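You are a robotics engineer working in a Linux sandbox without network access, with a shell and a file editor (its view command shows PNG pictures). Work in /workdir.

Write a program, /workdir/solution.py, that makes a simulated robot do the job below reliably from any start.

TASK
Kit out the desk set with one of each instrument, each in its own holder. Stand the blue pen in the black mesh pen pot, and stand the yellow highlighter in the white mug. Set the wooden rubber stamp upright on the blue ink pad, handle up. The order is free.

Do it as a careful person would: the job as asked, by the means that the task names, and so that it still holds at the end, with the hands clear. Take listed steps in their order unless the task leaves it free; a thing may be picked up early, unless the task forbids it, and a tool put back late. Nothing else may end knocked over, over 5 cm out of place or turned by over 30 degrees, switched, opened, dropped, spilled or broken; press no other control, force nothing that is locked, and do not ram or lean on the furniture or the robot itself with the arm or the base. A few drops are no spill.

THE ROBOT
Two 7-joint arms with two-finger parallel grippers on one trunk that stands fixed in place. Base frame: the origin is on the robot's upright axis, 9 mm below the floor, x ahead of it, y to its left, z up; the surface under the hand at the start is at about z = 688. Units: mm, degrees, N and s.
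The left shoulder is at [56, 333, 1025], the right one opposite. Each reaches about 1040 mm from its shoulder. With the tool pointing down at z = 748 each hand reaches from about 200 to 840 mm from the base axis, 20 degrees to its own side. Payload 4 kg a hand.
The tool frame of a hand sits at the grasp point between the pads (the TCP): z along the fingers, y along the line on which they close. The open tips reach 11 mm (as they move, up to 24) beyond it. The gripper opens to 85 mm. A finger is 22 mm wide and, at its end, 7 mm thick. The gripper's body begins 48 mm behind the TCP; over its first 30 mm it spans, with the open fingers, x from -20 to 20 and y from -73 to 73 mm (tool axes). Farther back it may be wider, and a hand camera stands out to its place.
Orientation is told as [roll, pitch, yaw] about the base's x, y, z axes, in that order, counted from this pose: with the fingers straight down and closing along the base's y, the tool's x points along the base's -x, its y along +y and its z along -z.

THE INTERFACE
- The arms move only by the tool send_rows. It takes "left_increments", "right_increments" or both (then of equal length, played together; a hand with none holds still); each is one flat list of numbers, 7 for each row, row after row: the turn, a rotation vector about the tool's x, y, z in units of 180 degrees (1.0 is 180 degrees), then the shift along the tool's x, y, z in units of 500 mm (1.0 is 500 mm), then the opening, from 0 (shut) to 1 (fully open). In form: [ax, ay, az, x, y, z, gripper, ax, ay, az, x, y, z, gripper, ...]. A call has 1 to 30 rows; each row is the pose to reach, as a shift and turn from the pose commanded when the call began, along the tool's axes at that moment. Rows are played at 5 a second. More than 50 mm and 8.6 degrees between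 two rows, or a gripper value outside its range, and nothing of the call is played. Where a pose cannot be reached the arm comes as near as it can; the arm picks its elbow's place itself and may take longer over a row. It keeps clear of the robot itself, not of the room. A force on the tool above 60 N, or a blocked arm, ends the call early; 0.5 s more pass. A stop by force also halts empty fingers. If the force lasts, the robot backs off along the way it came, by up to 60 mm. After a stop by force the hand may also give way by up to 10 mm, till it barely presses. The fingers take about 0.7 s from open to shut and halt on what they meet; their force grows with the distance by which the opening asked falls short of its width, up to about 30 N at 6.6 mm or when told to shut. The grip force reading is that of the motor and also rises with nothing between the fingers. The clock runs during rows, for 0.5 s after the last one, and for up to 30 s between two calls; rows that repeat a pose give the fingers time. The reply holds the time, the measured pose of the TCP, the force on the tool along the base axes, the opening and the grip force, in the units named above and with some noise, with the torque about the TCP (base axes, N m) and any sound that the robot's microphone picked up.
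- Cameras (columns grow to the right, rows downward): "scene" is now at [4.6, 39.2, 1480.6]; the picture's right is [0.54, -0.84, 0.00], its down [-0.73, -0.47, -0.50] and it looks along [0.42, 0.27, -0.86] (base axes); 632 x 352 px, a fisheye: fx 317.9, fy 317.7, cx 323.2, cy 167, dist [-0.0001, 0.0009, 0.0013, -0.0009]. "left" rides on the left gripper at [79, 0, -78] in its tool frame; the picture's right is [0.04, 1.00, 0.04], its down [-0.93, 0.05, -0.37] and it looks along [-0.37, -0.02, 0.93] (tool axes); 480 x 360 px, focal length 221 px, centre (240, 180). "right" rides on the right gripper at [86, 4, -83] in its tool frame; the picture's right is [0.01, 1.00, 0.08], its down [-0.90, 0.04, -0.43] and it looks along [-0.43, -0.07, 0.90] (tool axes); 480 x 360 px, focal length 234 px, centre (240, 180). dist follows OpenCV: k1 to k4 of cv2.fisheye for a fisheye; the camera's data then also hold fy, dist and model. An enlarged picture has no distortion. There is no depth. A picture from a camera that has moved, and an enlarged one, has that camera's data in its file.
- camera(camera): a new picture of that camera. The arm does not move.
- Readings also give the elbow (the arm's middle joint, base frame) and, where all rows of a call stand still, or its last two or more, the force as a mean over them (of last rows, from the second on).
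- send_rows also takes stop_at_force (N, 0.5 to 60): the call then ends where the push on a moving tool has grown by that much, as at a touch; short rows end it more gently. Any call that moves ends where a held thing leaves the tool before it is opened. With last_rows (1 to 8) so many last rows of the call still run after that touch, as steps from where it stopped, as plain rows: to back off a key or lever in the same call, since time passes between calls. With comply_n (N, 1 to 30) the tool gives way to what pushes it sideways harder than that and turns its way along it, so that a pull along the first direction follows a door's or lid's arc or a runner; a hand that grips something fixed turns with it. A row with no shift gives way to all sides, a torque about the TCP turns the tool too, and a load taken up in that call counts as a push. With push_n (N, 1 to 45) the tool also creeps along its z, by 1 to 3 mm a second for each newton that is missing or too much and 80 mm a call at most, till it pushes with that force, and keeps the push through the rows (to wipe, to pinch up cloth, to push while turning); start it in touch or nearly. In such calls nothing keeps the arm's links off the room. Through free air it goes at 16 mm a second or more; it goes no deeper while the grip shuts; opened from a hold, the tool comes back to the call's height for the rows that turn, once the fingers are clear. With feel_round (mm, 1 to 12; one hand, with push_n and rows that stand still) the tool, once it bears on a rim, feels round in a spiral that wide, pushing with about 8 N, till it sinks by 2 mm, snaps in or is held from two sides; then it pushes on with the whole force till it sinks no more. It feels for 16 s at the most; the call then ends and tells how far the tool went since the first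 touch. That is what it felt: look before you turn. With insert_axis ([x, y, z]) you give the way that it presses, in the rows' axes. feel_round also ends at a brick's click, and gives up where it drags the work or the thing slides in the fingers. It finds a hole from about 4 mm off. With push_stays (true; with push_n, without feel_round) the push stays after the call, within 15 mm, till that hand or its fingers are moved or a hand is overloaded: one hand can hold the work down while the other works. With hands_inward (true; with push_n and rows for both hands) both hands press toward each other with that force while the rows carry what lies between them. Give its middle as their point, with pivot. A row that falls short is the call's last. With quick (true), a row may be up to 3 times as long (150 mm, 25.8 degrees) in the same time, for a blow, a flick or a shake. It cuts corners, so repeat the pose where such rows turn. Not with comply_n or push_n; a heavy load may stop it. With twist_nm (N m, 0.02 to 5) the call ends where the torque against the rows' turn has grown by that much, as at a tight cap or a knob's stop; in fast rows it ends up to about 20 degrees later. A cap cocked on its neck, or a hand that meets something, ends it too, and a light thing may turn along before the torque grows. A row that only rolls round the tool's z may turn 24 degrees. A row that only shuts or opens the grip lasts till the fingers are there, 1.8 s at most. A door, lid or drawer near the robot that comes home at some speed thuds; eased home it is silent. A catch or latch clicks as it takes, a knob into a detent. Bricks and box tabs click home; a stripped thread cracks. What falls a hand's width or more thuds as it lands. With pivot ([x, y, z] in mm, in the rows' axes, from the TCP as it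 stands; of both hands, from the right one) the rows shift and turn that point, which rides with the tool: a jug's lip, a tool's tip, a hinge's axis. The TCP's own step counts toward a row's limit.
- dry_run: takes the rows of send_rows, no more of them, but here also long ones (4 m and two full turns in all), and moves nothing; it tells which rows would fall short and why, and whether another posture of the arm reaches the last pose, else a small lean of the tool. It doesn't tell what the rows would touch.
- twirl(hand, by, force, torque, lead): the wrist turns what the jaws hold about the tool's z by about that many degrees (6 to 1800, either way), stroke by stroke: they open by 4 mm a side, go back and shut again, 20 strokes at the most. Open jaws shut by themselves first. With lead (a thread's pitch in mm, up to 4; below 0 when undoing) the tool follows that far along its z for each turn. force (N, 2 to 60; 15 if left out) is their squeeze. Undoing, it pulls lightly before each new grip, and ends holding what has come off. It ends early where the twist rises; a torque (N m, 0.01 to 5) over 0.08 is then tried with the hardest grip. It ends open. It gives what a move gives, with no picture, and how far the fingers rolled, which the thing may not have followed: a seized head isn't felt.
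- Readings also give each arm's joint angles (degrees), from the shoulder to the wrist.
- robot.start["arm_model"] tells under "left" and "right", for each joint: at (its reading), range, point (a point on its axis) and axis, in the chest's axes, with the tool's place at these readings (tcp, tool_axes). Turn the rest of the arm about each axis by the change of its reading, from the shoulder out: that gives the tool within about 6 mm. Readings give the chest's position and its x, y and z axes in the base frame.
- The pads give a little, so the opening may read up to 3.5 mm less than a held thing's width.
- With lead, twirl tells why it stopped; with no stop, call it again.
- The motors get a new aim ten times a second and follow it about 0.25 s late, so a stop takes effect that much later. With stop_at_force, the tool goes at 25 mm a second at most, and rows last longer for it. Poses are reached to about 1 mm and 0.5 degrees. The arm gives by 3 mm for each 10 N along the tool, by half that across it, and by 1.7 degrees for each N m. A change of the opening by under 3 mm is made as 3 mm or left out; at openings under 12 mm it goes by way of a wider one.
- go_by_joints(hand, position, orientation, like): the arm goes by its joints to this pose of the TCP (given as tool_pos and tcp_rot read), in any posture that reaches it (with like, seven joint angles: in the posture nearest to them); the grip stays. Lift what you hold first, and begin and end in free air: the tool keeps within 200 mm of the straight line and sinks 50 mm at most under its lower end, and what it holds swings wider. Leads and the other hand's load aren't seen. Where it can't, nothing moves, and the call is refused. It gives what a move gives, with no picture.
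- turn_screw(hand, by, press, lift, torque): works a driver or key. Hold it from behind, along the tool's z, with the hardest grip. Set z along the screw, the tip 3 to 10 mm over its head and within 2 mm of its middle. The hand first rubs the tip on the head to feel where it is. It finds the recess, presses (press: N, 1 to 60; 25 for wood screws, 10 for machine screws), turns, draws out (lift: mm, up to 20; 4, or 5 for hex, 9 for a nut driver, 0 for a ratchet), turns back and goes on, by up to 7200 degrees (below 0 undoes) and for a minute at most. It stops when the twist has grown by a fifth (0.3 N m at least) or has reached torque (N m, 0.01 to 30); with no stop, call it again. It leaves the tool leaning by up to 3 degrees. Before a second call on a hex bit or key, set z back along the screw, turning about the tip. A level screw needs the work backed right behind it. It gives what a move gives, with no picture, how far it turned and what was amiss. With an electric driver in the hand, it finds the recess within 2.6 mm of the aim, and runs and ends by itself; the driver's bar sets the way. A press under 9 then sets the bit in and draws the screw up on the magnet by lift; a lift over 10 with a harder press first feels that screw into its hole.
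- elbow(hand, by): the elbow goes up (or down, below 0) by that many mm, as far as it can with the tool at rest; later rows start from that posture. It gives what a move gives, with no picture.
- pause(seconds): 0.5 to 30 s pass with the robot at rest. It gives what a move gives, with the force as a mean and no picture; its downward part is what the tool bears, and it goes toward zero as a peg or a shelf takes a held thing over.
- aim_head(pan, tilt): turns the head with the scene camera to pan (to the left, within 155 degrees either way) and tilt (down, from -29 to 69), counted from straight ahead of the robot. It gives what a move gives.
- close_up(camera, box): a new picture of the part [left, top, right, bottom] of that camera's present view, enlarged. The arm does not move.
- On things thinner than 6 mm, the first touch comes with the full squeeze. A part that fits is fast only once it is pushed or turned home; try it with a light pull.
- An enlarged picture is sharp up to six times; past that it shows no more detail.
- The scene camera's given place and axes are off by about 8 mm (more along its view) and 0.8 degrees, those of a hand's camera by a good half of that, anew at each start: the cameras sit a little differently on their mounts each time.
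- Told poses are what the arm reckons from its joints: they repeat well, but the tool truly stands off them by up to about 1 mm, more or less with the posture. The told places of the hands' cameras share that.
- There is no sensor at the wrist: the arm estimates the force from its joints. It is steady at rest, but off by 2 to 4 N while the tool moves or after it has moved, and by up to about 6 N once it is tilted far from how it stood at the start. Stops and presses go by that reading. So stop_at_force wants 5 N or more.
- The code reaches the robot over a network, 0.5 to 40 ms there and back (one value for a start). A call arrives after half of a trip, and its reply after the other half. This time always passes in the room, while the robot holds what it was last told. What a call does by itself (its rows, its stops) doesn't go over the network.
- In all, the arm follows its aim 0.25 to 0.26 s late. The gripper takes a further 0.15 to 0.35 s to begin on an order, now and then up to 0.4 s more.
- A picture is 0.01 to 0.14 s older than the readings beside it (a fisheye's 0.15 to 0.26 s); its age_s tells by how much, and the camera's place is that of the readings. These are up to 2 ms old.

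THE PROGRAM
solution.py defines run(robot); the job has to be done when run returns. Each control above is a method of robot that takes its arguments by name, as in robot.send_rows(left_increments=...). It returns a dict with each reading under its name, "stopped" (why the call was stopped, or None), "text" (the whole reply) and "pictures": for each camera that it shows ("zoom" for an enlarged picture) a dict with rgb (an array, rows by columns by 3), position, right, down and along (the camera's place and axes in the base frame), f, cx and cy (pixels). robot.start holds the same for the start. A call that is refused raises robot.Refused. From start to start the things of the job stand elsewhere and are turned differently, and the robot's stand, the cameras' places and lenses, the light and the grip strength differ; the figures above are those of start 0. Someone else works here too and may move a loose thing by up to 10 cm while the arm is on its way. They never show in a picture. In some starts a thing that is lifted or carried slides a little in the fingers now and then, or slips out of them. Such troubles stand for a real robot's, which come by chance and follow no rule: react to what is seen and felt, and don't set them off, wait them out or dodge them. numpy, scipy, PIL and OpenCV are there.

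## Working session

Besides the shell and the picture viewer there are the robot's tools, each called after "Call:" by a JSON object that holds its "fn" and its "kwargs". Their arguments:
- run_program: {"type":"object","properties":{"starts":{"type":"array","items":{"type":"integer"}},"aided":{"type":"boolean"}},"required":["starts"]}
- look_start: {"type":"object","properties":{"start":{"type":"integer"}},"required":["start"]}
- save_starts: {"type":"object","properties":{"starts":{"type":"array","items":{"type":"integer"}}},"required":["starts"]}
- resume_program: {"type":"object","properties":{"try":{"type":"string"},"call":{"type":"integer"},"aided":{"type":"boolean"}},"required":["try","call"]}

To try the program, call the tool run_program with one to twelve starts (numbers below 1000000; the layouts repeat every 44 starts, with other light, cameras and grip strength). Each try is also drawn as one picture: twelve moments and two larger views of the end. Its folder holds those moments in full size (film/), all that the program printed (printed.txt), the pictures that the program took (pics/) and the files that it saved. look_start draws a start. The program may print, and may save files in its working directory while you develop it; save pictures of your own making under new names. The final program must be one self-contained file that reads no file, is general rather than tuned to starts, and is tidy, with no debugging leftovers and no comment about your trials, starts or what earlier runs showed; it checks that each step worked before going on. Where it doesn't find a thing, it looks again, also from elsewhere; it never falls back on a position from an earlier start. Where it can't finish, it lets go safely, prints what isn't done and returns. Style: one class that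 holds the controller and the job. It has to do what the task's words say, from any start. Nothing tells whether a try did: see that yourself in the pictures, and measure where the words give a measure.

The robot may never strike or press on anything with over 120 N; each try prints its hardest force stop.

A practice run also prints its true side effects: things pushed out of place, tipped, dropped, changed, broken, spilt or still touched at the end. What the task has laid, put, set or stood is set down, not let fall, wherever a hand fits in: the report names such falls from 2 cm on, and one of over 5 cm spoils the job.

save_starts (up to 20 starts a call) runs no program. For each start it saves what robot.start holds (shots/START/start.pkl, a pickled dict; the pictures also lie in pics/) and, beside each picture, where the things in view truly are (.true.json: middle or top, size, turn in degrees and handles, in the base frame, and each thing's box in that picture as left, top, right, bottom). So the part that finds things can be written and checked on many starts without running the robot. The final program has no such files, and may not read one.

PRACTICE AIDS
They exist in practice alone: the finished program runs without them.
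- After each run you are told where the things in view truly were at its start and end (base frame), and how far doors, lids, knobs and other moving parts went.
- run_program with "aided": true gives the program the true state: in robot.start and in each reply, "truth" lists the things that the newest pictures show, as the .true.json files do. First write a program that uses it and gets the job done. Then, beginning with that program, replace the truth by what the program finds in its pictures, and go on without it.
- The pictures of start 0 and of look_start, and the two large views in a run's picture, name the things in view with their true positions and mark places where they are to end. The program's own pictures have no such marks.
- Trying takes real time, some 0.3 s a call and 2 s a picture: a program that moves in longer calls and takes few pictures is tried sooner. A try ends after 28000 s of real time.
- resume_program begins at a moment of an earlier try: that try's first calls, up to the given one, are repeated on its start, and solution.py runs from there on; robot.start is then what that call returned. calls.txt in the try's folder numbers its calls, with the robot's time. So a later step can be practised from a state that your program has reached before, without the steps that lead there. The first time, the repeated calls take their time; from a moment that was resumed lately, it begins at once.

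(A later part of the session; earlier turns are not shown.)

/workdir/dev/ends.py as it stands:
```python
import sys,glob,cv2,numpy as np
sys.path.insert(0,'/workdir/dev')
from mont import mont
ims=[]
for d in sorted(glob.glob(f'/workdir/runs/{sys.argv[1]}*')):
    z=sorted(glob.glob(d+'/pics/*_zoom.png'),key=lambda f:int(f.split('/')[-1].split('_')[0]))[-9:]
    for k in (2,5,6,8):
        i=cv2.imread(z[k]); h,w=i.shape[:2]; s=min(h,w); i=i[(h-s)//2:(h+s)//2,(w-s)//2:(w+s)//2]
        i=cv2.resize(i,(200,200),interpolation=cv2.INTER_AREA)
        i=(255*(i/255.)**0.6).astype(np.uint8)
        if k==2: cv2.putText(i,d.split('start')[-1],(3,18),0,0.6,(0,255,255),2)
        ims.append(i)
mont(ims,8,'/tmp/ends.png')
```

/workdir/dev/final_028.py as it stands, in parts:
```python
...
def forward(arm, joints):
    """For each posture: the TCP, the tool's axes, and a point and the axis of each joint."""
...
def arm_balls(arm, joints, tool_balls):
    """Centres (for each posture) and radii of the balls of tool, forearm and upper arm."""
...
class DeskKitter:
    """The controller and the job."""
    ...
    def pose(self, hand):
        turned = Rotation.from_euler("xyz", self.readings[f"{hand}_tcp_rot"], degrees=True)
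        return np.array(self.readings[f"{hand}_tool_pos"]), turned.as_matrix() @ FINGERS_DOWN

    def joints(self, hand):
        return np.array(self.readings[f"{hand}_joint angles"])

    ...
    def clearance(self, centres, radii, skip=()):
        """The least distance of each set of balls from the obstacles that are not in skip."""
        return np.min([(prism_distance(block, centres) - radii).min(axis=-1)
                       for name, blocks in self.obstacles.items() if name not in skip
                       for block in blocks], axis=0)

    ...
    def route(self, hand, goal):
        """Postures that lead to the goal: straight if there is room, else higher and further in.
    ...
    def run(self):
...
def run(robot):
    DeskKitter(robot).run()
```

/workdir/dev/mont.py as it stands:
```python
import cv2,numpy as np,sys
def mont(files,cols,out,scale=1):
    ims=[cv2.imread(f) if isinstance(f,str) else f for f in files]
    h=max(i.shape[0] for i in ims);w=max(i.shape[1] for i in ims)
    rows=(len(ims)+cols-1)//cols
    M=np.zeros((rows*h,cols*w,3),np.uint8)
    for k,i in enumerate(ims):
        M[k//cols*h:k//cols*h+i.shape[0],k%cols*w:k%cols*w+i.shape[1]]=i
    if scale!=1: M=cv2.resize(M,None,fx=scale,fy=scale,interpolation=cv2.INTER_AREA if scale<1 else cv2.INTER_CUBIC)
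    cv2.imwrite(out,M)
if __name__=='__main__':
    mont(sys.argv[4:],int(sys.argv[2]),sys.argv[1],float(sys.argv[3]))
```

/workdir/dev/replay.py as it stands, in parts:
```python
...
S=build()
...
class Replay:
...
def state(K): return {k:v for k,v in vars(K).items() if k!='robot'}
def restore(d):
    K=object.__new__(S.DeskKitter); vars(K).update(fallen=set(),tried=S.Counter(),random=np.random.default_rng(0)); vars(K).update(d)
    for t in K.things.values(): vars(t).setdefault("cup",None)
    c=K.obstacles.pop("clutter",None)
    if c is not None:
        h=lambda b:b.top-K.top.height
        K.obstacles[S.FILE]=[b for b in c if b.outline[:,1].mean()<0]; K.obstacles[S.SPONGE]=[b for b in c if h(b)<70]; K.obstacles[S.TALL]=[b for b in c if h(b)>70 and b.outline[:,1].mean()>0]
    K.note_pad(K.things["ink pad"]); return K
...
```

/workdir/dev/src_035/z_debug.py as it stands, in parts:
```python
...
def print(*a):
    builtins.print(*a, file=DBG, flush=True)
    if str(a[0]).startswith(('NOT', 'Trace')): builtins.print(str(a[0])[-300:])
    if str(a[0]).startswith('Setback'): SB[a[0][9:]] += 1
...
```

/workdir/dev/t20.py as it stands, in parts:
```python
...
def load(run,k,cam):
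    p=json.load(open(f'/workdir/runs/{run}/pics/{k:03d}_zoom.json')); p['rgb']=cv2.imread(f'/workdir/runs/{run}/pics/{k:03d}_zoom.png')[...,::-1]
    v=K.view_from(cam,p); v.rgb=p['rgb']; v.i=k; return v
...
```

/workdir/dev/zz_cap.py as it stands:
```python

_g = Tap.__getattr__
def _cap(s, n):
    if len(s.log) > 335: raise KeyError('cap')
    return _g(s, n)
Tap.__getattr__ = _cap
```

Call:
{"fn": "run_program", "kwargs": {"starts": [185,215,200,204,208,212,219,223,227,234,238,242]}}

```text
start 185: the program ran to its end; ended at 350 s after 338 calls; force stops 0; side effects: none; picture: runs/035_start185/film.png
truly, at the start (base frame, mm): pen middle [407.0, 260.0, 768.0], turned -55.0 degrees; pen pot middle [409.0, -102.0, 822.0], turned 88.0 degrees; highlighter middle [565.0, -558.0, 771.0], turned -131.0 degrees; mug middle [530.0, -99.0, 817.0], turned 88.0 degrees; rubber stamp middle [589.0, 262.0, 803.0], turned -152.0 degrees; ink pad top [505.0, -283.0, 780.0], turned 88.0 degrees; out tray middle [471.0, -204.0, 798.0], turned 178.0 degrees; ink pad middle [469.0, -281.0, 774.0], turned 88.0 degrees
truly, at the end (base frame, mm): pen middle [428.0, -124.0, 850.0], turned -45.0 degrees; pen pot middle [409.0, -102.0, 822.0], turned 88.0 degrees; highlighter middle [532.0, -99.0, 839.0], turned -99.0 degrees; mug middle [530.0, -99.0, 817.0], turned 88.0 degrees; rubber stamp middle [506.0, -285.0, 821.0], turned 88.0 degrees; ink pad top [505.0, -283.0, 780.0], turned 88.0 degrees; surface cleaner trigger middle [373.0, 627.0, 999.0], turned to -0.0 degrees (shut 0.0, open 20.0); surface cleaner middle [407.0, 609.0, 904.0], turned -29.0 degrees
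truly, parts that move: surface cleaner trigger turns from 0 (shut) to 20 (open) degrees: -0 at the start, -0 to -0 on the way, -0 at the end
Done: stamp to the ink pad
Done: highlighter to the mug
Done: pen to the pen pot

start 215: the program ran to its end; ended at 565 s after 480 calls; force stops 0; side effects: none; picture: runs/035_start215/film.png
truly, at the start (base frame, mm): pen middle [356.0, 223.0, 694.0], turned 99.0 degrees; pen pot middle [482.0, -115.0, 741.0], turned 97.0 degrees; highlighter middle [397.0, -302.0, 698.0], turned 95.0 degrees; mug middle [583.0, -94.0, 741.0], turned 97.0 degrees; rubber stamp middle [676.0, 97.0, 726.0], turned -107.0 degrees; ink pad top [586.0, -253.0, 706.0], turned 97.0 degrees; ink pad middle [555.0, -257.0, 700.0], turned 97.0 degrees; surface cleaner trigger middle [490.0, 379.0, 900.0], turned to -0.0 degrees (shut 0.0, open 20.0); out tray middle [547.0, -192.0, 720.0], turned -173.0 degrees; surface cleaner middle [510.0, 351.0, 816.0], turned -54.0 degrees; sponge middle [431.0, 275.0, 705.0]
truly, at the end (base frame, mm): pen middle [482.0, -113.0, 754.0], turned -92.0 degrees; pen pot middle [485.0, -118.0, 741.0], turned 95.0 degrees; highlighter middle [588.0, -133.0, 762.0], turned -85.0 degrees; mug middle [584.0, -94.0, 741.0], turned 97.0 degrees; rubber stamp middle [583.0, -252.0, 742.0], turned 99.0 degrees; ink pad top [587.0, -253.0, 706.0], turned 97.0 degrees; surface cleaner trigger middle [490.0, 379.0, 900.0], turned to -0.0 degrees (shut 0.0, open 20.0)
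truly, parts that move: surface cleaner trigger turns from 0 (shut) to 20 (open) degrees: -0 at the start, -0 to -0 on the way, -0 at the end; middle stationery cupboard door turns from 0 (shut) to 108 (open) degrees: 0 at the start, 0 to 0 on the way, 0 at the end; left stationery cupboard door turns from 0 (shut) to 108 (open) degrees: 0 at the start, 0 to 0 on the way, 0 at the end
Setback: the highlighter is no longer where it was
Done: stamp to the ink pad
Done: highlighter to the mug
Done: pen to the pen pot

start 200: the program ran to its end; ended at 440 s after 376 calls; force stops 0; side effects: none; picture: runs/035_start200/film.png
truly, at the start (base frame, mm): pen middle [641.0, 480.0, 790.0], turned -32.0 degrees; pen pot middle [461.0, 289.0, 844.0], turned 82.0 degrees; highlighter middle [416.0, -262.0, 793.0], turned 31.0 degrees; mug middle [577.0, 281.0, 837.0], turned 82.0 degrees; rubber stamp middle [530.0, 667.0, 826.0], turned -21.0 degrees; ink pad top [540.0, 107.0, 804.0], turned 82.0 degrees; surface cleaner trigger middle [450.0, 773.0, 1024.0], turned to -0.0 degrees (shut 0.0, open 20.0); sponge middle [434.0, 537.0, 802.0]; ink pad middle [501.0, 112.0, 797.0], turned 82.0 degrees; out tray middle [511.0, 186.0, 819.0], turned 172.0 degrees; surface cleaner middle [487.0, 760.0, 928.0], turned -19.0 degrees
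truly, at the end (base frame, mm): pen middle [470.0, 260.0, 873.0], turned 106.0 degrees; pen pot middle [461.0, 287.0, 844.0], turned 82.0 degrees; highlighter middle [577.0, 283.0, 858.0], turned 80.0 degrees; mug middle [577.0, 281.0, 837.0], turned 82.0 degrees; rubber stamp middle [545.0, 112.0, 845.0], turned -91.0 degrees; ink pad top [541.0, 107.0, 804.0], turned 82.0 degrees; surface cleaner trigger middle [450.0, 773.0, 1024.0], turned to -0.0 degrees (shut 0.0, open 20.0); magazine file middle [594.0, -631.0, 942.0], turned -88.0 degrees; sponge middle [434.0, 537.0, 802.0]; surface cleaner middle [487.0, 760.0, 928.0], turned -19.0 degrees
truly, parts that move: surface cleaner trigger turns from 0 (shut) to 20 (open) degrees: -0 at the start, -0 to -0 on the way, -0 at the end; right stationery cupboard door turns from 0 (shut) to 108 (open) degrees: 0 at the start, 0 to 0 on the way, 0 at the end
Setback: the highlighter is no longer where it was
Done: stamp to the ink pad
Done: highlighter to the mug
Done: pen to the pen pot

start 204: the program ran to its end; ended at 376 s after 340 calls; force stops 0; side effects: none; picture: runs/035_start204/film.png
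truly, at the start (base frame, mm): pen middle [595.0, 230.0, 673.0], turned -167.0 degrees; pen pot middle [655.0, 69.0, 718.0], turned 96.0 degrees; highlighter middle [668.0, -275.0, 677.0], turned 175.0 degrees; mug middle [749.0, 87.0, 718.0], turned 96.0 degrees; rubber stamp middle [744.0, 288.0, 705.0], turned 104.0 degrees; ink pad top [754.0, -61.0, 685.0], turned 96.0 degrees
truly, at the end (base frame, mm): pen middle [664.0, 91.0, 740.0], turned 70.0 degrees; pen pot middle [655.0, 69.0, 718.0], turned 96.0 degrees; highlighter middle [762.0, 53.0, 737.0], turned -56.0 degrees; mug middle [750.0, 87.0, 718.0], turned 96.0 degrees; rubber stamp middle [753.0, -61.0, 721.0], turned 95.0 degrees; ink pad top [754.0, -61.0, 685.0], turned 96.0 degrees
truly, parts that move: surface cleaner trigger turns from 0 (shut) to 20 (open) degrees: -0 at the start, -0 to -0 on the way, -0 at the end; middle stationery cupboard door turns from 0 (shut) to 108 (open) degrees: 0 at the start, 0 to 0 on the way, 0 at the end; right stationery cupboard door turns from 0 (shut) to 108 (open) degrees: 0 at the start, 0 to 0 on the way, 0 at the end; left stationery cupboard door turns from 0 (shut) to 108 (open) degrees: 0 at the start, 0 to 0 on the way, 0 at the end
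Done: stamp to the ink pad
Done: highlighter to the mug
Done: pen to the pen pot

start 208: the program ran to its end; ended at 334 s after 331 calls; force stops 0; side effects: none; picture: runs/035_start208/film.png
truly, at the start (base frame, mm): pen middle [308.0, 176.0, 789.0], turned 130.0 degrees; pen pot middle [430.0, -155.0, 836.0], turned 98.0 degrees; highlighter middle [415.0, -703.0, 792.0], turned 55.0 degrees; mug middle [536.0, -131.0, 835.0], turned 98.0 degrees; rubber stamp middle [652.0, 86.0, 825.0], turned -72.0 degrees; ink pad top [548.0, -297.0, 802.0], turned 98.0 degrees; ink pad middle [511.0, -302.0, 796.0], turned 98.0 degrees; out tray middle [501.0, -234.0, 816.0], turned -172.0 degrees
truly, at the end (base frame, mm): pen middle [445.0, -174.0, 859.0], turned 133.0 degrees; pen pot middle [429.0, -155.0, 836.0], turned 98.0 degrees; highlighter middle [549.0, -166.0, 855.0], turned 125.0 degrees; mug middle [536.0, -131.0, 835.0], turned 98.0 degrees; rubber stamp middle [548.0, -296.0, 843.0], turned -80.0 degrees; ink pad top [548.0, -297.0, 802.0], turned 98.0 degrees; surface cleaner trigger middle [434.0, 683.0, 1023.0], turned to -0.0 degrees (shut 0.0, open 20.0); surface cleaner middle [451.0, 648.0, 927.0], turned -64.0 degrees; sponge middle [341.0, 493.0, 801.0]
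truly, parts that move: surface cleaner trigger turns from 0 (shut) to 20 (open) degrees: -0 at the start, -0 to -0 on the way, -0 at the end; right stationery cupboard door turns from 0 (shut) to 108 (open) degrees: 0 at the start, 0 to 0 on the way, 0 at the end; middle stationery cupboard door turns from 0 (shut) to 108 (open) degrees: 0 at the start, 0 to 0 on the way, 0 at the end
Done: stamp to the ink pad
Done: highlighter to the mug
Done: pen to the pen pot

start 212: the program ran to its end; ended at 493 s after 473 calls; force stops 0; side effects: none; picture: runs/035_start212/film.png
truly, at the start (base frame, mm): pen middle [353.0, 453.0, 793.0], turned 81.0 degrees; pen pot middle [493.0, 64.0, 841.0], turned 85.0 degrees; highlighter middle [601.0, -447.0, 796.0], turned -78.0 degrees; mug middle [610.0, 61.0, 840.0], turned 85.0 degrees; rubber stamp middle [403.0, 223.0, 829.0], turned -8.0 degrees; ink pad top [581.0, -115.0, 806.0], turned 85.0 degrees; out tray middle [547.0, -37.0, 822.0], turned 175.0 degrees; ink pad middle [541.0, -111.0, 800.0], turned 85.0 degrees
truly, at the end (base frame, mm): pen middle [497.0, 68.0, 854.0], turned -179.0 degrees; pen pot middle [492.0, 64.0, 841.0], turned 85.0 degrees; highlighter middle [626.0, 54.0, 860.0], turned -141.0 degrees; mug middle [610.0, 61.0, 840.0], turned 85.0 degrees; rubber stamp middle [576.0, -115.0, 848.0], turned -95.0 degrees; ink pad top [581.0, -115.0, 806.0], turned 85.0 degrees; surface cleaner trigger middle [572.0, 618.0, 1028.0], turned to -0.0 degrees (shut 0.0, open 20.0); surface cleaner middle [565.0, 579.0, 931.0], turned -101.0 degrees; sponge middle [510.0, 471.0, 805.0]
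truly, parts that move: surface cleaner trigger turns from 0 (shut) to 20 (open) degrees: -0 at the start, -0 to -0 on the way, -0 at the end; left stationery cupboard door turns from 0 (shut) to 108 (open) degrees: 0 at the start, 0 to 0 on the way, 0 at the end
Setback: the highlighter is no longer where it was
Done: stamp to the ink pad
Done: highlighter to the mug
Done: pen to the pen pot

start 219: the program ran to its end; ended at 762 s after 613 calls; force stops 0; side effects: none; picture: runs/035_start219/film.png
truly, at the start (base frame, mm): pen middle [657.0, 280.0, 693.0], turned 171.0 degrees; pen pot middle [552.0, -5.0, 739.0], turned 87.0 degrees; highlighter middle [450.0, -367.0, 697.0], turned -124.0 degrees; mug middle [658.0, -2.0, 741.0], turned 87.0 degrees; rubber stamp middle [760.0, 219.0, 726.0], turned 151.0 degrees; ink pad top [636.0, -164.0, 706.0], turned 87.0 degrees; out tray middle [605.0, -95.0, 720.0], turned 177.0 degrees; ink pad middle [602.0, -163.0, 700.0], turned 87.0 degrees
truly, at the end (base frame, mm): pen middle [545.0, -32.0, 763.0], turned -105.0 degrees; pen pot middle [551.0, -8.0, 739.0], turned 87.0 degrees; highlighter middle [675.0, -8.0, 761.0], turned -142.0 degrees; mug middle [658.0, -2.0, 741.0], turned 87.0 degrees; rubber stamp middle [635.0, -165.0, 743.0], turned -90.0 degrees; ink pad top [636.0, -164.0, 706.0], turned 87.0 degrees; surface cleaner trigger middle [657.0, 558.0, 902.0], turned to -0.0 degrees (shut 0.0, open 20.0)
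truly, parts that move: surface cleaner trigger turns from 0 (shut) to 20 (open) degrees: -0 at the start, -0 to -0 on the way, -0 at the end; right stationery cupboard door turns from 0 (shut) to 108 (open) degrees: 0 at the start, 0 to 0 on the way, 0 at the end; left stationery cupboard door turns from 0 (shut) to 108 (open) degrees: 0 at the start, 0 to 0 on the way, 0 at the end
Setback: there is no clear way for the arm
Setback: the stamp has slipped from the fingers
Setback: the highlighter has slipped from the fingers
Setback: the highlighter has slipped from the fingers
Setback: the highlighter has slipped from the fingers
Setback: the highlighter has slipped from the fingers
Setback: the highlighter has slipped from the fingers
Done: stamp to the ink pad
Done: highlighter to the mug
Done: pen to the pen pot

start 223: the program ran to its end; ended at 316 s after 322 calls; force stops 0; side effects: none; picture: runs/035_start223/film.png
truly, at the start (base frame, mm): pen middle [486.0, 99.0, 767.0], turned -139.0 degrees; pen pot middle [440.0, -261.0, 818.0], turned 68.0 degrees; highlighter middle [557.0, -688.0, 771.0], turned 139.0 degrees; mug middle [550.0, -298.0, 815.0], turned 68.0 degrees; rubber stamp middle [658.0, -78.0, 803.0], turned -90.0 degrees; ink pad top [470.0, -455.0, 780.0], turned 68.0 degrees; ink pad middle [435.0, -441.0, 774.0], turned 68.0 degrees; out tray middle [462.0, -373.0, 796.0], turned 158.0 degrees
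truly, at the end (base frame, mm): pen middle [467.0, -267.0, 845.0], turned 165.0 degrees; pen pot middle [440.0, -261.0, 818.0], turned 68.0 degrees; highlighter middle [547.0, -298.0, 835.0], turned 73.0 degrees; mug middle [550.0, -298.0, 815.0], turned 68.0 degrees; rubber stamp middle [471.0, -454.0, 821.0], turned -113.0 degrees; ink pad top [470.0, -455.0, 780.0], turned 68.0 degrees; surface cleaner middle [540.0, 555.0, 903.0], turned -128.0 degrees
truly, parts that move: surface cleaner trigger turns from 0 (shut) to 20 (open) degrees: -0 at the start, -0 to -0 on the way, -0 at the end
Done: stamp to the ink pad
Done: highlighter to the mug
Done: pen to the pen pot

start 227: the program ran to its end; ended at 323 s after 333 calls; force stops 0; side effects: none; picture: runs/035_start227/film.png
truly, at the start (base frame, mm): pen middle [337.0, 248.0, 685.0], turned 167.0 degrees; pen pot middle [363.0, 65.0, 729.0], turned 93.0 degrees; highlighter middle [347.0, -280.0, 688.0], turned 176.0 degrees; mug middle [468.0, 72.0, 727.0], turned 92.0 degrees; rubber stamp middle [457.0, 235.0, 717.0], turned 110.0 degrees; ink pad top [457.0, -88.0, 697.0], turned 91.0 degrees
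truly, at the end (base frame, mm): pen middle [380.0, 50.0, 751.0], turned 137.0 degrees; pen pot middle [363.0, 65.0, 729.0], turned 93.0 degrees; highlighter middle [482.0, 46.0, 745.0], turned 139.0 degrees; mug middle [468.0, 72.0, 727.0], turned 92.0 degrees; rubber stamp middle [457.0, -87.0, 733.0], turned 90.0 degrees; ink pad top [457.0, -88.0, 697.0], turned 91.0 degrees
truly, parts that move: surface cleaner trigger turns from 0 (shut) to 20 (open) degrees: -0 at the start, -0 to -0 on the way, -0 at the end; right stationery cupboard door turns from 0 (shut) to 108 (open) degrees: 0 at the start, 0 to 0 on the way, 0 at the end; middle stationery cupboard door turns from 0 (shut) to 108 (open) degrees: 0 at the start, 0 to 0 on the way, 0 at the end; left stationery cupboard door turns from 0 (shut) to 108 (open) degrees: 0 at the start, 0 to 0 on the way, 0 at the end
Done: stamp to the ink pad
Done: highlighter to the mug
Done: pen to the pen pot

start 234: the program ran to its end; ended at 352 s after 336 calls; force stops 0; side effects: none; picture: runs/035_start234/film.png
truly, at the start (base frame, mm): pen middle [654.0, 354.0, 770.0], turned 101.0 degrees; pen pot middle [462.0, 125.0, 821.0], turned 92.0 degrees; highlighter middle [436.0, -444.0, 773.0], turned 48.0 degrees; mug middle [569.0, 137.0, 815.0], turned 92.0 degrees; rubber stamp middle [410.0, 330.0, 805.0], turned -160.0 degrees; ink pad top [563.0, -27.0, 784.0], turned 92.0 degrees; sponge middle [454.0, 513.0, 782.0]; ink pad middle [528.0, -29.0, 778.0], turned 92.0 degrees; out tray middle [525.0, 40.0, 797.0], turned -178.0 degrees; surface cleaner middle [506.0, 690.0, 905.0], turned -100.0 degrees
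truly, at the end (base frame, mm): pen middle [484.0, 143.0, 848.0], turned 45.0 degrees; pen pot middle [462.0, 125.0, 821.0], turned 92.0 degrees; highlighter middle [569.0, 140.0, 836.0], turned 93.0 degrees; mug middle [569.0, 137.0, 815.0], turned 92.0 degrees; rubber stamp middle [564.0, -25.0, 825.0], turned 93.0 degrees; ink pad top [563.0, -27.0, 784.0], turned 92.0 degrees; surface cleaner trigger middle [513.0, 727.0, 998.0], turned to -0.0 degrees (shut 0.0, open 20.0); magazine file middle [456.0, -655.0, 921.0], turned -93.0 degrees; surface cleaner middle [506.0, 690.0, 905.0], turned -100.0 degrees; sponge middle [454.0, 513.0, 782.0]
truly, parts that move: surface cleaner trigger turns from 0 (shut) to 20 (open) degrees: -0 at the start, -0 to -0 on the way, -0 at the end; right stationery cupboard door turns from 0 (shut) to 108 (open) degrees: 0 at the start, 0 to 0 on the way, 0 at the end
Done: stamp to the ink pad
Done: highlighter to the mug
Done: pen to the pen pot

start 238: the program ran to its end; ended at 350 s after 333 calls; force stops 0; side effects: none; picture: runs/035_start238/film.png
truly, at the start (base frame, mm): pen middle [493.0, 232.0, 767.0], turned -31.0 degrees; pen pot middle [400.0, -5.0, 820.0], turned 92.0 degrees; highlighter middle [369.0, -584.0, 770.0], turned -155.0 degrees; mug middle [515.0, 8.0, 813.0], turned 92.0 degrees; rubber stamp middle [675.0, 204.0, 802.0], turned 54.0 degrees; ink pad top [505.0, -168.0, 781.0], turned 92.0 degrees; ink pad middle [470.0, -170.0, 775.0], turned 92.0 degrees; out tray middle [466.0, -96.0, 796.0], turned -178.0 degrees
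truly, at the end (base frame, mm): pen middle [383.0, 19.0, 847.0], turned -57.0 degrees; pen pot middle [400.0, -5.0, 820.0], turned 92.0 degrees; highlighter middle [509.0, 9.0, 834.0], turned -77.0 degrees; mug middle [515.0, 8.0, 813.0], turned 92.0 degrees; rubber stamp middle [506.0, -166.0, 822.0], turned 93.0 degrees; ink pad top [505.0, -168.0, 781.0], turned 92.0 degrees; surface cleaner trigger middle [560.0, 580.0, 996.0], turned to -0.0 degrees (shut 0.0, open 20.0); surface cleaner middle [597.0, 570.0, 902.0], turned -16.0 degrees
truly, parts that move: surface cleaner trigger turns from 0 (shut) to 20 (open) degrees: -0 at the start, -0 to -0 on the way, -0 at the end; right stationery cupboard door turns from 0 (shut) to 108 (open) degrees: 0 at the start, 0 to 0 on the way, 0 at the end; left stationery cupboard door turns from 0 (shut) to 108 (open) degrees: 0 at the start, 0 to 0 on the way, 0 at the end
Done: stamp to the ink pad
Done: highlighter to the mug
Done: pen to the pen pot

start 242: the program ran to its end; ended at 499 s after 421 calls; force stops 0; side effects: none; picture: runs/035_start242/film.png
truly, at the start (base frame, mm): pen middle [393.0, 408.0, 773.0], turned 76.0 degrees; pen pot middle [495.0, 157.0, 824.0], turned 73.0 degrees; highlighter middle [327.0, -39.0, 777.0], turned -108.0 degrees; mug middle [604.0, 133.0, 822.0], turned 73.0 degrees; rubber stamp middle [554.0, 434.0, 809.0], turned 89.0 degrees; ink pad top [545.0, -27.0, 785.0], turned 73.0 degrees; ink pad middle [506.0, -15.0, 780.0], turned 73.0 degrees; out tray middle [526.0, 53.0, 801.0], turned 163.0 degrees; sponge middle [482.0, 486.0, 785.0]; surface cleaner trigger middle [560.0, 696.0, 1005.0], turned to -0.0 degrees (shut 0.0,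 open 20.0); surface cleaner middle [554.0, 658.0, 910.0], turned -100.0 degrees
truly, at the end (base frame, mm): pen middle [523.0, 157.0, 851.0], turned -180.0 degrees; pen pot middle [495.0, 157.0, 824.0], turned 73.0 degrees; highlighter middle [599.0, 94.0, 843.0], turned -89.0 degrees; mug middle [604.0, 133.0, 822.0], turned 73.0 degrees; rubber stamp middle [547.0, -27.0, 826.0], turned 72.0 degrees; ink pad top [545.0, -27.0, 785.0], turned 73.0 degrees; surface cleaner trigger middle [560.0, 696.0, 1005.0], turned to -0.0 degrees (shut 0.0, open 20.0); surface cleaner middle [554.0, 658.0, 910.0], turned -100.0 degrees; sponge middle [482.0, 486.0, 785.0]
truly, parts that move: surface cleaner trigger turns from 0 (shut) to 20 (open) degrees: -0 at the start, -0 to -0 on the way, -0 at the end; middle stationery cupboard door turns from 0 (shut) to 108 (open) degrees: 0 at the start, 0 to 0 on the way, 0 at the end; left stationery cupboard door turns from 0 (shut) to 108 (open) degrees: 0 at the start, 0 to 0 on the way, 0 at the end
Setback: the highlighter is no longer where it was
Setback: the pen has slipped from the fingers
Done: stamp to the ink pad
Done: highlighter to the mug
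Done: pen to the pen pot
```

```bash
cd /workdir; python3 dev/ends.py 035; cmp solution.py dev/final_035.py && echo same; sed -n 118,150p runs/035_start219/calls.txt | tr '\n' ';'
```

```text
same
118 97.5 s go_by_joints;119 100.0 s go_by_joints;120 102.5 s go_by_joints;121 102.5 s close_up;122 102.6 s close_up;123 105.4 s go_by_joints;124 108.2 s go_by_joints;125 110.9 s go_by_joints;126 113.8 s go_by_joints;127 126.4 s send_rows;128 129.2 s go_by_joints;129 131.9 s go_by_joints;130 134.6 s go_by_joints;131 137.3 s go_by_joints;132 140.0 s go_by_joints;133 142.8 s go_by_joints;134 142.8 s close_up;135 144.7 s send_rows;136 144.8 s close_up;137 145.7 s send_rows;138 145.7 s close_up;139 148.1 s send_rows;140 151.0 s send_rows;141 151.0 s close_up;142 153.2 s send_rows;143 153.2 s camera;144 154.8 s send_rows;145 156.5 s send_rows;146 156.5 s camera;147 156.6 s close_up;148 156.6 s close_up;149 158.0 s aim_head;150 158.0 s camera;
```

View /tmp/ends.png

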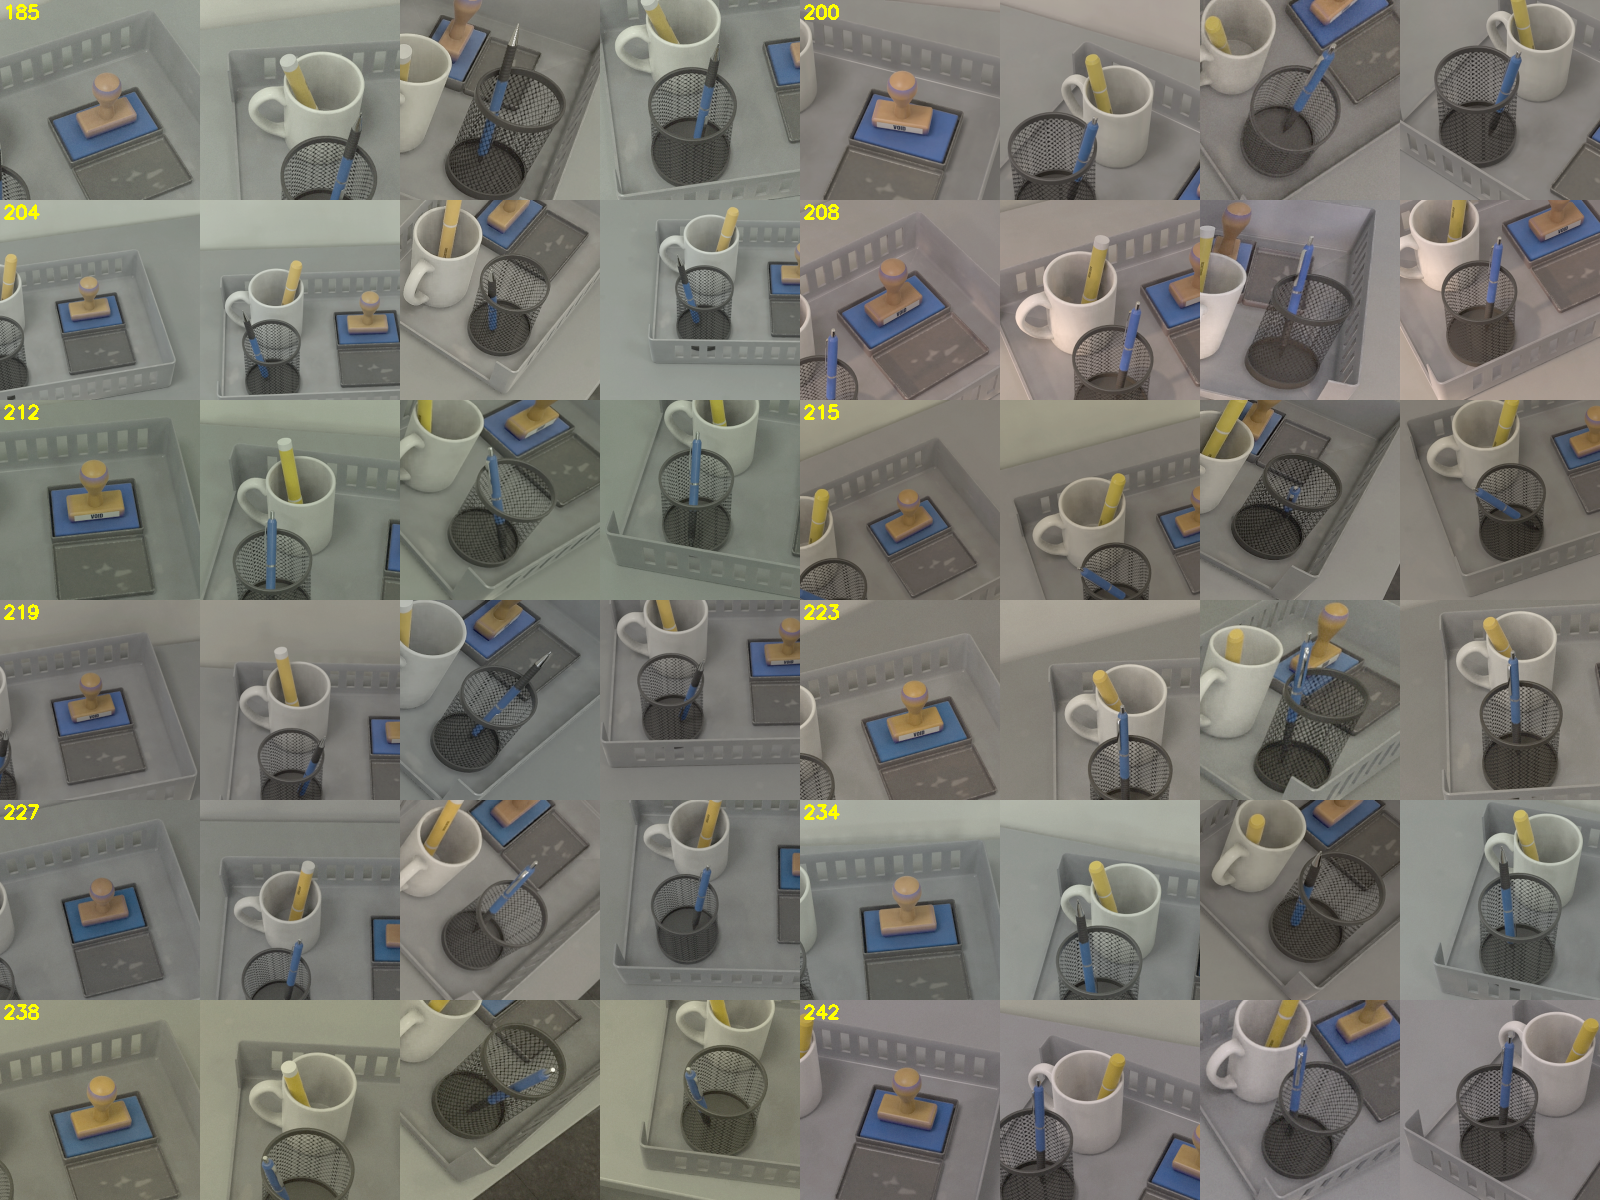

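```bash
cd /workdir; sed -n 150,175p runs/035_start219/calls.txt | tr '\n' ';'; cat src/[a-z]_*.py > solution.py; sed 's/335/200/' dev/zz_cap.py >> solution.py
```

```text
150 158.0 s camera;151 158.0 s close_up;152 160.3 s pause;153 160.4 s camera;154 160.4 s close_up;155 160.4 s close_up;156 161.4 s aim_head;157 161.5 s camera;158 161.5 s close_up;159 165.7 s go_by_joints;160 168.0 s send_rows;161 170.9 s go_by_joints;162 173.7 s go_by_joints;163 176.6 s go_by_joints;164 179.4 s go_by_joints;165 182.2 s go_by_joints;166 184.4 s send_rows;167 185.2 s go_by_joints;168 185.2 s close_up;169 185.2 s close_up;170 186.3 s aim_head;171 186.3 s camera;172 186.3 s close_up;173 189.9 s send_rows;174 192.3 s go_by_joints;175 194.6 s go_by_joints;
```

Call:
{"fn": "run_program", "kwargs": {"starts": [219], "aided": true}}

```text
start 219: the program ran to its end; ended at 227 s after 201 calls; force stops 0; side effects: stamp tipped; stamp is still touched; picture: runs/036_start219/film.png
truly, at the start (base frame, mm): pen middle [657.0, 280.0, 693.0], turned 171.0 degrees; pen pot middle [552.0, -5.0, 739.0], turned 87.0 degrees; highlighter middle [450.0, -367.0, 697.0], turned -124.0 degrees; mug middle [658.0, -2.0, 741.0], turned 87.0 degrees; rubber stamp middle [760.0, 219.0, 726.0], turned 151.0 degrees; ink pad top [636.0, -164.0, 706.0], turned 87.0 degrees; out tray middle [605.0, -95.0, 720.0], turned 177.0 degrees; ink pad middle [602.0, -163.0, 700.0], turned 87.0 degrees
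truly, at the end (base frame, mm): pen middle [657.0, 280.0, 693.0], turned 171.0 degrees; pen pot middle [552.0, -5.0, 739.0], turned 87.0 degrees; highlighter middle [450.0, -367.0, 697.0], turned -124.0 degrees; mug middle [658.0, -2.0, 741.0], turned 87.0 degrees; rubber stamp middle [625.0, 183.0, 777.0], turned 51.0 degrees; ink pad top [636.0, -164.0, 706.0], turned 87.0 degrees; sponge middle [574.0, 381.0, 704.0]; out tray middle [605.0, -95.0, 720.0], turned 177.0 degrees; ink pad middle [602.0, -163.0, 700.0], turned 87.0 degrees; surface cleaner middle [684.0, 536.0, 816.0], turned -40.0 degrees
truly, parts that move: surface cleaner trigger turns from 0 (shut) to 20 (open) degrees: -0 at the start, -0 to -0 on the way, -0 at the end
^^^^^^^^^^^
  File "solution.py", line 775, in zoom
    reply = self.robot.close_up(camera=camera, box=box.tolist())
            ^^^^^^^^^^^^^^^^^^^
  File "solution.py", line 2080, in _cap
    if len(s.log) > 200: raise KeyError('cap')
                         ^^^^^^^^^^^^^^^^^^^^^
KeyError: 'cap'

{'there is no clear way for the arm': 1, 'the stamp has slipped from the fingers': 1}
```

```bash
cd /workdir; cp dev/final_035.py solution.py; cut -c1-200 runs/036_start219/dbg.txt | head -40
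```

```text
   posture off [-17.9   0.2 -16.9  -0.3  -0.7  -0.4   1. ] [ 27.9  -1.7 -12.   85.8  16.2  81.3  -5.5]
#126 t114 find_cup(1.1s) mug [657.1 -21.7 692.8] r 39.4 m 0.91 ERR [ 0.1 -0.8  0.2] n4
#126 t114 find_cup(0.2s) mug [657.1 -21.8 693.5] r 39.4 m 0.91 ERR [ 0.1 -0.8  1. ] n4
#126 t114 find_cup(0.7s) pen pot [553.   -7.4 693.5] r 38.5 m 0.54 ERR [ 1.  -2.4  1.6] n4
#126 t114 find_loose(0.9s) stamp [761.9 218.5 725.3] yaw 152 zz 1.00 sz 72 m 0.92 ERR [ 1.9 -0.5 -0.7] dyaw 1 tilt 0
#126 t114 find_loose(0.4s) highlighter [ 450.1 -368.2  697.6] yaw -124 zz 1.00 sz 122 m 0.94 ERR [ 0.1 -1.2  0.6] dyaw 0 tilt 0
#126 t114 find_loose(0.4s) pen [659.7 278.2 693.8] yaw 171 zz 1.00 sz 132 m 0.88 ERR [ 2.7 -1.8  0.8] dyaw -0 tilt 0
#126 t114 survey(18.0s) {'height': np.float64(689.3424831422186), 'yaw': np.float64(-6.0), 'front': np.float64(348.0), 'back': np.float64(782.0)} tray [605.4 -96.  689.3] 332 m 0.53 clutter [352, 33, 
#126 t114 plan(1.0s) stamp left cost 28.1 gripcost 1.7 pitch 20 open 51 aside False q [   5.   54.    0.   66.  -12.   43. -148.]
#134 t142 follow(0.1s) stamp [759.4 219.2 725.3] yaw 151 zz 1.00 sz 72 m 0.94 ERR [-0.6  0.2 -0.7] dyaw -0 tilt 0
#136 t145 follow(0.1s) stamp [758.7 219.5 725.3] yaw 150 zz 1.00 sz 72 m 0.92 ERR [-1.3  0.5 -0.7] dyaw -1 tilt 0
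#138 t146 follow(0.1s) stamp [758.4 219.8 725.3] yaw 150 zz 1.00 sz 72 m 0.91 ERR [-1.6  0.8 -0.7] dyaw -1 tilt 0
#140 t151 descend(0.0s) 0.0 F [0.4, -0.7, 1.0] False
#141 t151 follow(0.1s) stamp [756.6 220.8 725.3] yaw 151 zz 1.00 sz 72 m 0.87 ERR [-3.4  1.8 -0.7] dyaw -0 tilt 0
#145 t156 pick_up(0.3s) gap 29.6 of 28.7 held [22.6 -0.  57.5]
#151 t158 inspect_hold(0.2s) gap 29.6 held [22.6 -0.  57.5] pitch 20.0 stamp [755.8 220.4 800. ] yaw 150 zz 1.00 sz 72 m 0.92 ERR [-4.2  1.4 -0. ] dyaw -1 tilt 0
Setback: there is no clear way for the arm
#158 t161 inspect_hold(0.2s) gap 29.6 held [22.6 -0.  57.5] pitch 20.0 stamp [755.8 220.4 800. ] yaw 150 zz 1.00 sz 72 m 0.92 ERR [-4.2  1.4 -0. ] dyaw -1 tilt 0
#167 t171 inspect_hold(0.4s) gap 28.8 held [21.1  4.3 59.1] pitch 21.1 stamp [547.5 180.4 799.1] yaw 63 zz 1.00 sz 72 m 0.86 ERR [ 0.5 -0.6 -1.9] dyaw -0 tilt 3
   #168 send_rows STOP stopped in row 5 (left hand): the held thing left the tool; the commanded pose is now the measured one
Setback: the stamp has slipped from the fingers
#180 t190 find_loose(0.6s) stamp [624.9 186.5 703.1] yaw 54 zz 0.04 sz 72 m 0.89 ERR [-0.1  0.5  0.1] dyaw -0 tilt 89
#180 t190 plan(10.0s) stamp left cost 81.4 gripcost 14.7 pitch -87 open 51 aside True q [ 15.  54.   0.  69.   0.  57. -23.]
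#185 t210 follow(0.1s) stamp [626.  185.7 703.1] yaw 54 zz 0.04 sz 72 m 0.88 ERR [ 1.  -0.3  0.1] dyaw 0 tilt 89
#187 t212 follow(0.1s) stamp [625.9 185.8 703.1] yaw 54 zz 0.04 sz 72 m 0.85 ERR [ 0.9 -0.2  0.1] dyaw 0 tilt 89
#189 t214 follow(0.1s) stamp [626.8 186.  703.1] yaw 54 zz 0.04 sz 72 m 0.84 ERR [ 1.8 -0.   0.1] dyaw 0 tilt 89
#190 t220 descend(0.0s) -4.9 F [1.3, -0.6, 1.8] True
#192 t220 follow(0.1s) stamp [626.5 186.9 703.1] yaw 52 zz 0.04 sz 72 m 0.87 ERR [1.5 0.9 0.1] dyaw -2 tilt 89
#196 t226 pick_up(0.3s) gap 34.0 of 28.7 held [-40.3 -40.9   8.7]
Traceback (most recent call last):
  File "solution.py", line 2072, in run
    try: DeskKitter(R).run()
         ~~~~~~~~~~~~~~~~~^^
  File "solution.py", line 1991, in run
    if self.pending(name) and not self.attempt(self.put_away, name, glance):
                                  ~~~~~~~~~~~~^^^^^^^^^^^^^^^^^^^^^^^^^^^^^
  File "solution.py", line 1945, in attempt
    step(*arguments)
    ~~~~^^^^^^^^^^^^
  File "solution.py", line 1969, in put_away
```

```bash
cd /workdir; cat > dev/t39.py <<'EOF'
from replay import *
import importlib.util
R=Replay('036_start219'); K=S.DeskKitter(R)
class Halt(Exception): pass
orig=S.DeskKitter.travel
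def tr(K,hand,goal):
    if R.i==151:
        K.readings.pop('pictures',None); pickle.dump((state(K),hand,goal),open('/tmp/s219.pkl','wb')); raise Halt
    orig(K,hand,goal)
S.DeskKitter.travel=tr
if not os.path.exists('/tmp/s219.pkl'):
    try: K.run()
    except Halt: pass
st,hand,goal=pickle.load(open('/tmp/s219.pkl','rb')); K=restore(st); arm=K.arms[hand]
print(K.joints(hand),goal,S.forward(arm,goal)[0],'other',K.pose('right')[0])
import final_028 as O
Ko=object.__new__(O.DeskKitter); vars(Ko).update(st)
try: print('old',Ko.route(hand,goal))
except RuntimeError as e: print('old',e)
rw=K.rate_way
def f(hand,ends,line,balls):
    w=rw(hand,ends,line,balls); Q=[ends[0],*w.stops]; path=np.vstack([np.linspace(a,b,12) for a,b in zip(Q,Q[1:])]); c,r=S.arm_balls(arm,path,balls)
    d={n:K.clearance(c,r,[m for m in K.obstacles if m!=n]) for n in K.obstacles if K.obstacles[n]}; n=min(d,key=lambda n:d[n].min())
    print(len(line),len(w.stops),line[1],round(w.cost) if np.isfinite(w.cost) else 'inf',n,d[n].min().round(),d[n].argmin(),len(path),'ends',d[n][[0,-1]]); return w
K.rate_way=f
try: K.route(hand,goal)
except RuntimeError as e: print('new',e)
EOF
cd dev; python3 t39.py | head -40
```

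```text
[   5.8   53.5    1.9   66.7  -15.7   42.9 -143.9] [  33.7   68.4    0.    29.8  -18.2   72.5 -115.1] [[ 635.2 -166.5  843.4]] other [ 459.9 -499.9 1220. ]
old [[   7.3   55.3    1.9   65.6  -15.7   42.9 -143.9]
 [  13.8   52.1    1.3   61.1  -16.5   52.8 -134.3]
 [  24.6   56.3    0.6   50.3  -17.4   62.7 -124.7]
 [  31.5   62.8    0.    35.5  -18.2   72.5 -115.1]
 [  33.7   68.4    0.    29.8  -18.2   72.5 -115.1]]
4 3 [716.7  91.  831.7] inf mug -12.0 19 36 ends [184.7  62.6]
4 5 [716.7  91.  875.9] inf wall 2.0 11 60 ends [ 4.3 57.6]
4 5 [716.7  91.  925.9] inf wall -1.0 9 60 ends [ 4.3 57.6]
4 5 [716.7  91.  985.9] inf wall -5.0 8 60 ends [ 4.3 57.6]
4 3 [582.  114.6 831.7] inf pen pot -12.0 28 36 ends [217.6  98.2]
4 5 [582.  114.6 875.9] inf wall 2.0 11 60 ends [ 4.3 57.6]
4 5 [ 716.7   91.  1055.9] inf wall -12.0 7 60 ends [ 4.3 57.6]
4 5 [582.  114.6 925.9] inf wall -1.0 9 60 ends [ 4.3 57.6]
4 5 [ 716.7   91.  1135.9] inf wall -22.0 7 60 ends [ 4.3 57.6]
4 5 [582.  114.6 985.9] inf wall -5.0 8 60 ends [ 4.3 57.6]
4 3 [413.7 144.1 831.7] inf pen pot -12.0 31 36 ends [217.6  98.2]
4 5 [ 582.   114.6 1055.9] inf wall -12.0 7 60 ends [ 4.3 57.6]
4 5 [ 716.7   91.  1225.9] inf wall -35.0 6 60 ends [ 4.3 57.6]
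4 5 [413.7 144.1 875.9] inf wall 2.0 11 60 ends [ 4.3 57.6]
4 5 [413.7 144.1 925.9] inf wall -1.0 9 60 ends [ 4.3 57.6]
4 5 [ 582.   114.6 1135.9] inf wall -22.0 7 60 ends [ 4.3 57.6]
4 5 [413.7 144.1 985.9] inf wall -5.0 8 60 ends [ 4.3 57.6]
4 5 [ 582.   114.6 1225.9] inf wall -35.0 6 60 ends [ 4.3 57.6]
4 5 [ 413.7  144.1 1055.9] inf wall -12.0 7 60 ends [ 4.3 57.6]
4 5 [ 413.7  144.1 1135.9] inf wall -22.0 7 60 ends [ 4.3 57.6]
4 5 [ 413.7  144.1 1225.9] inf wall -35.0 6 60 ends [ 4.3 57.6]
new there is no clear way for the arm
```

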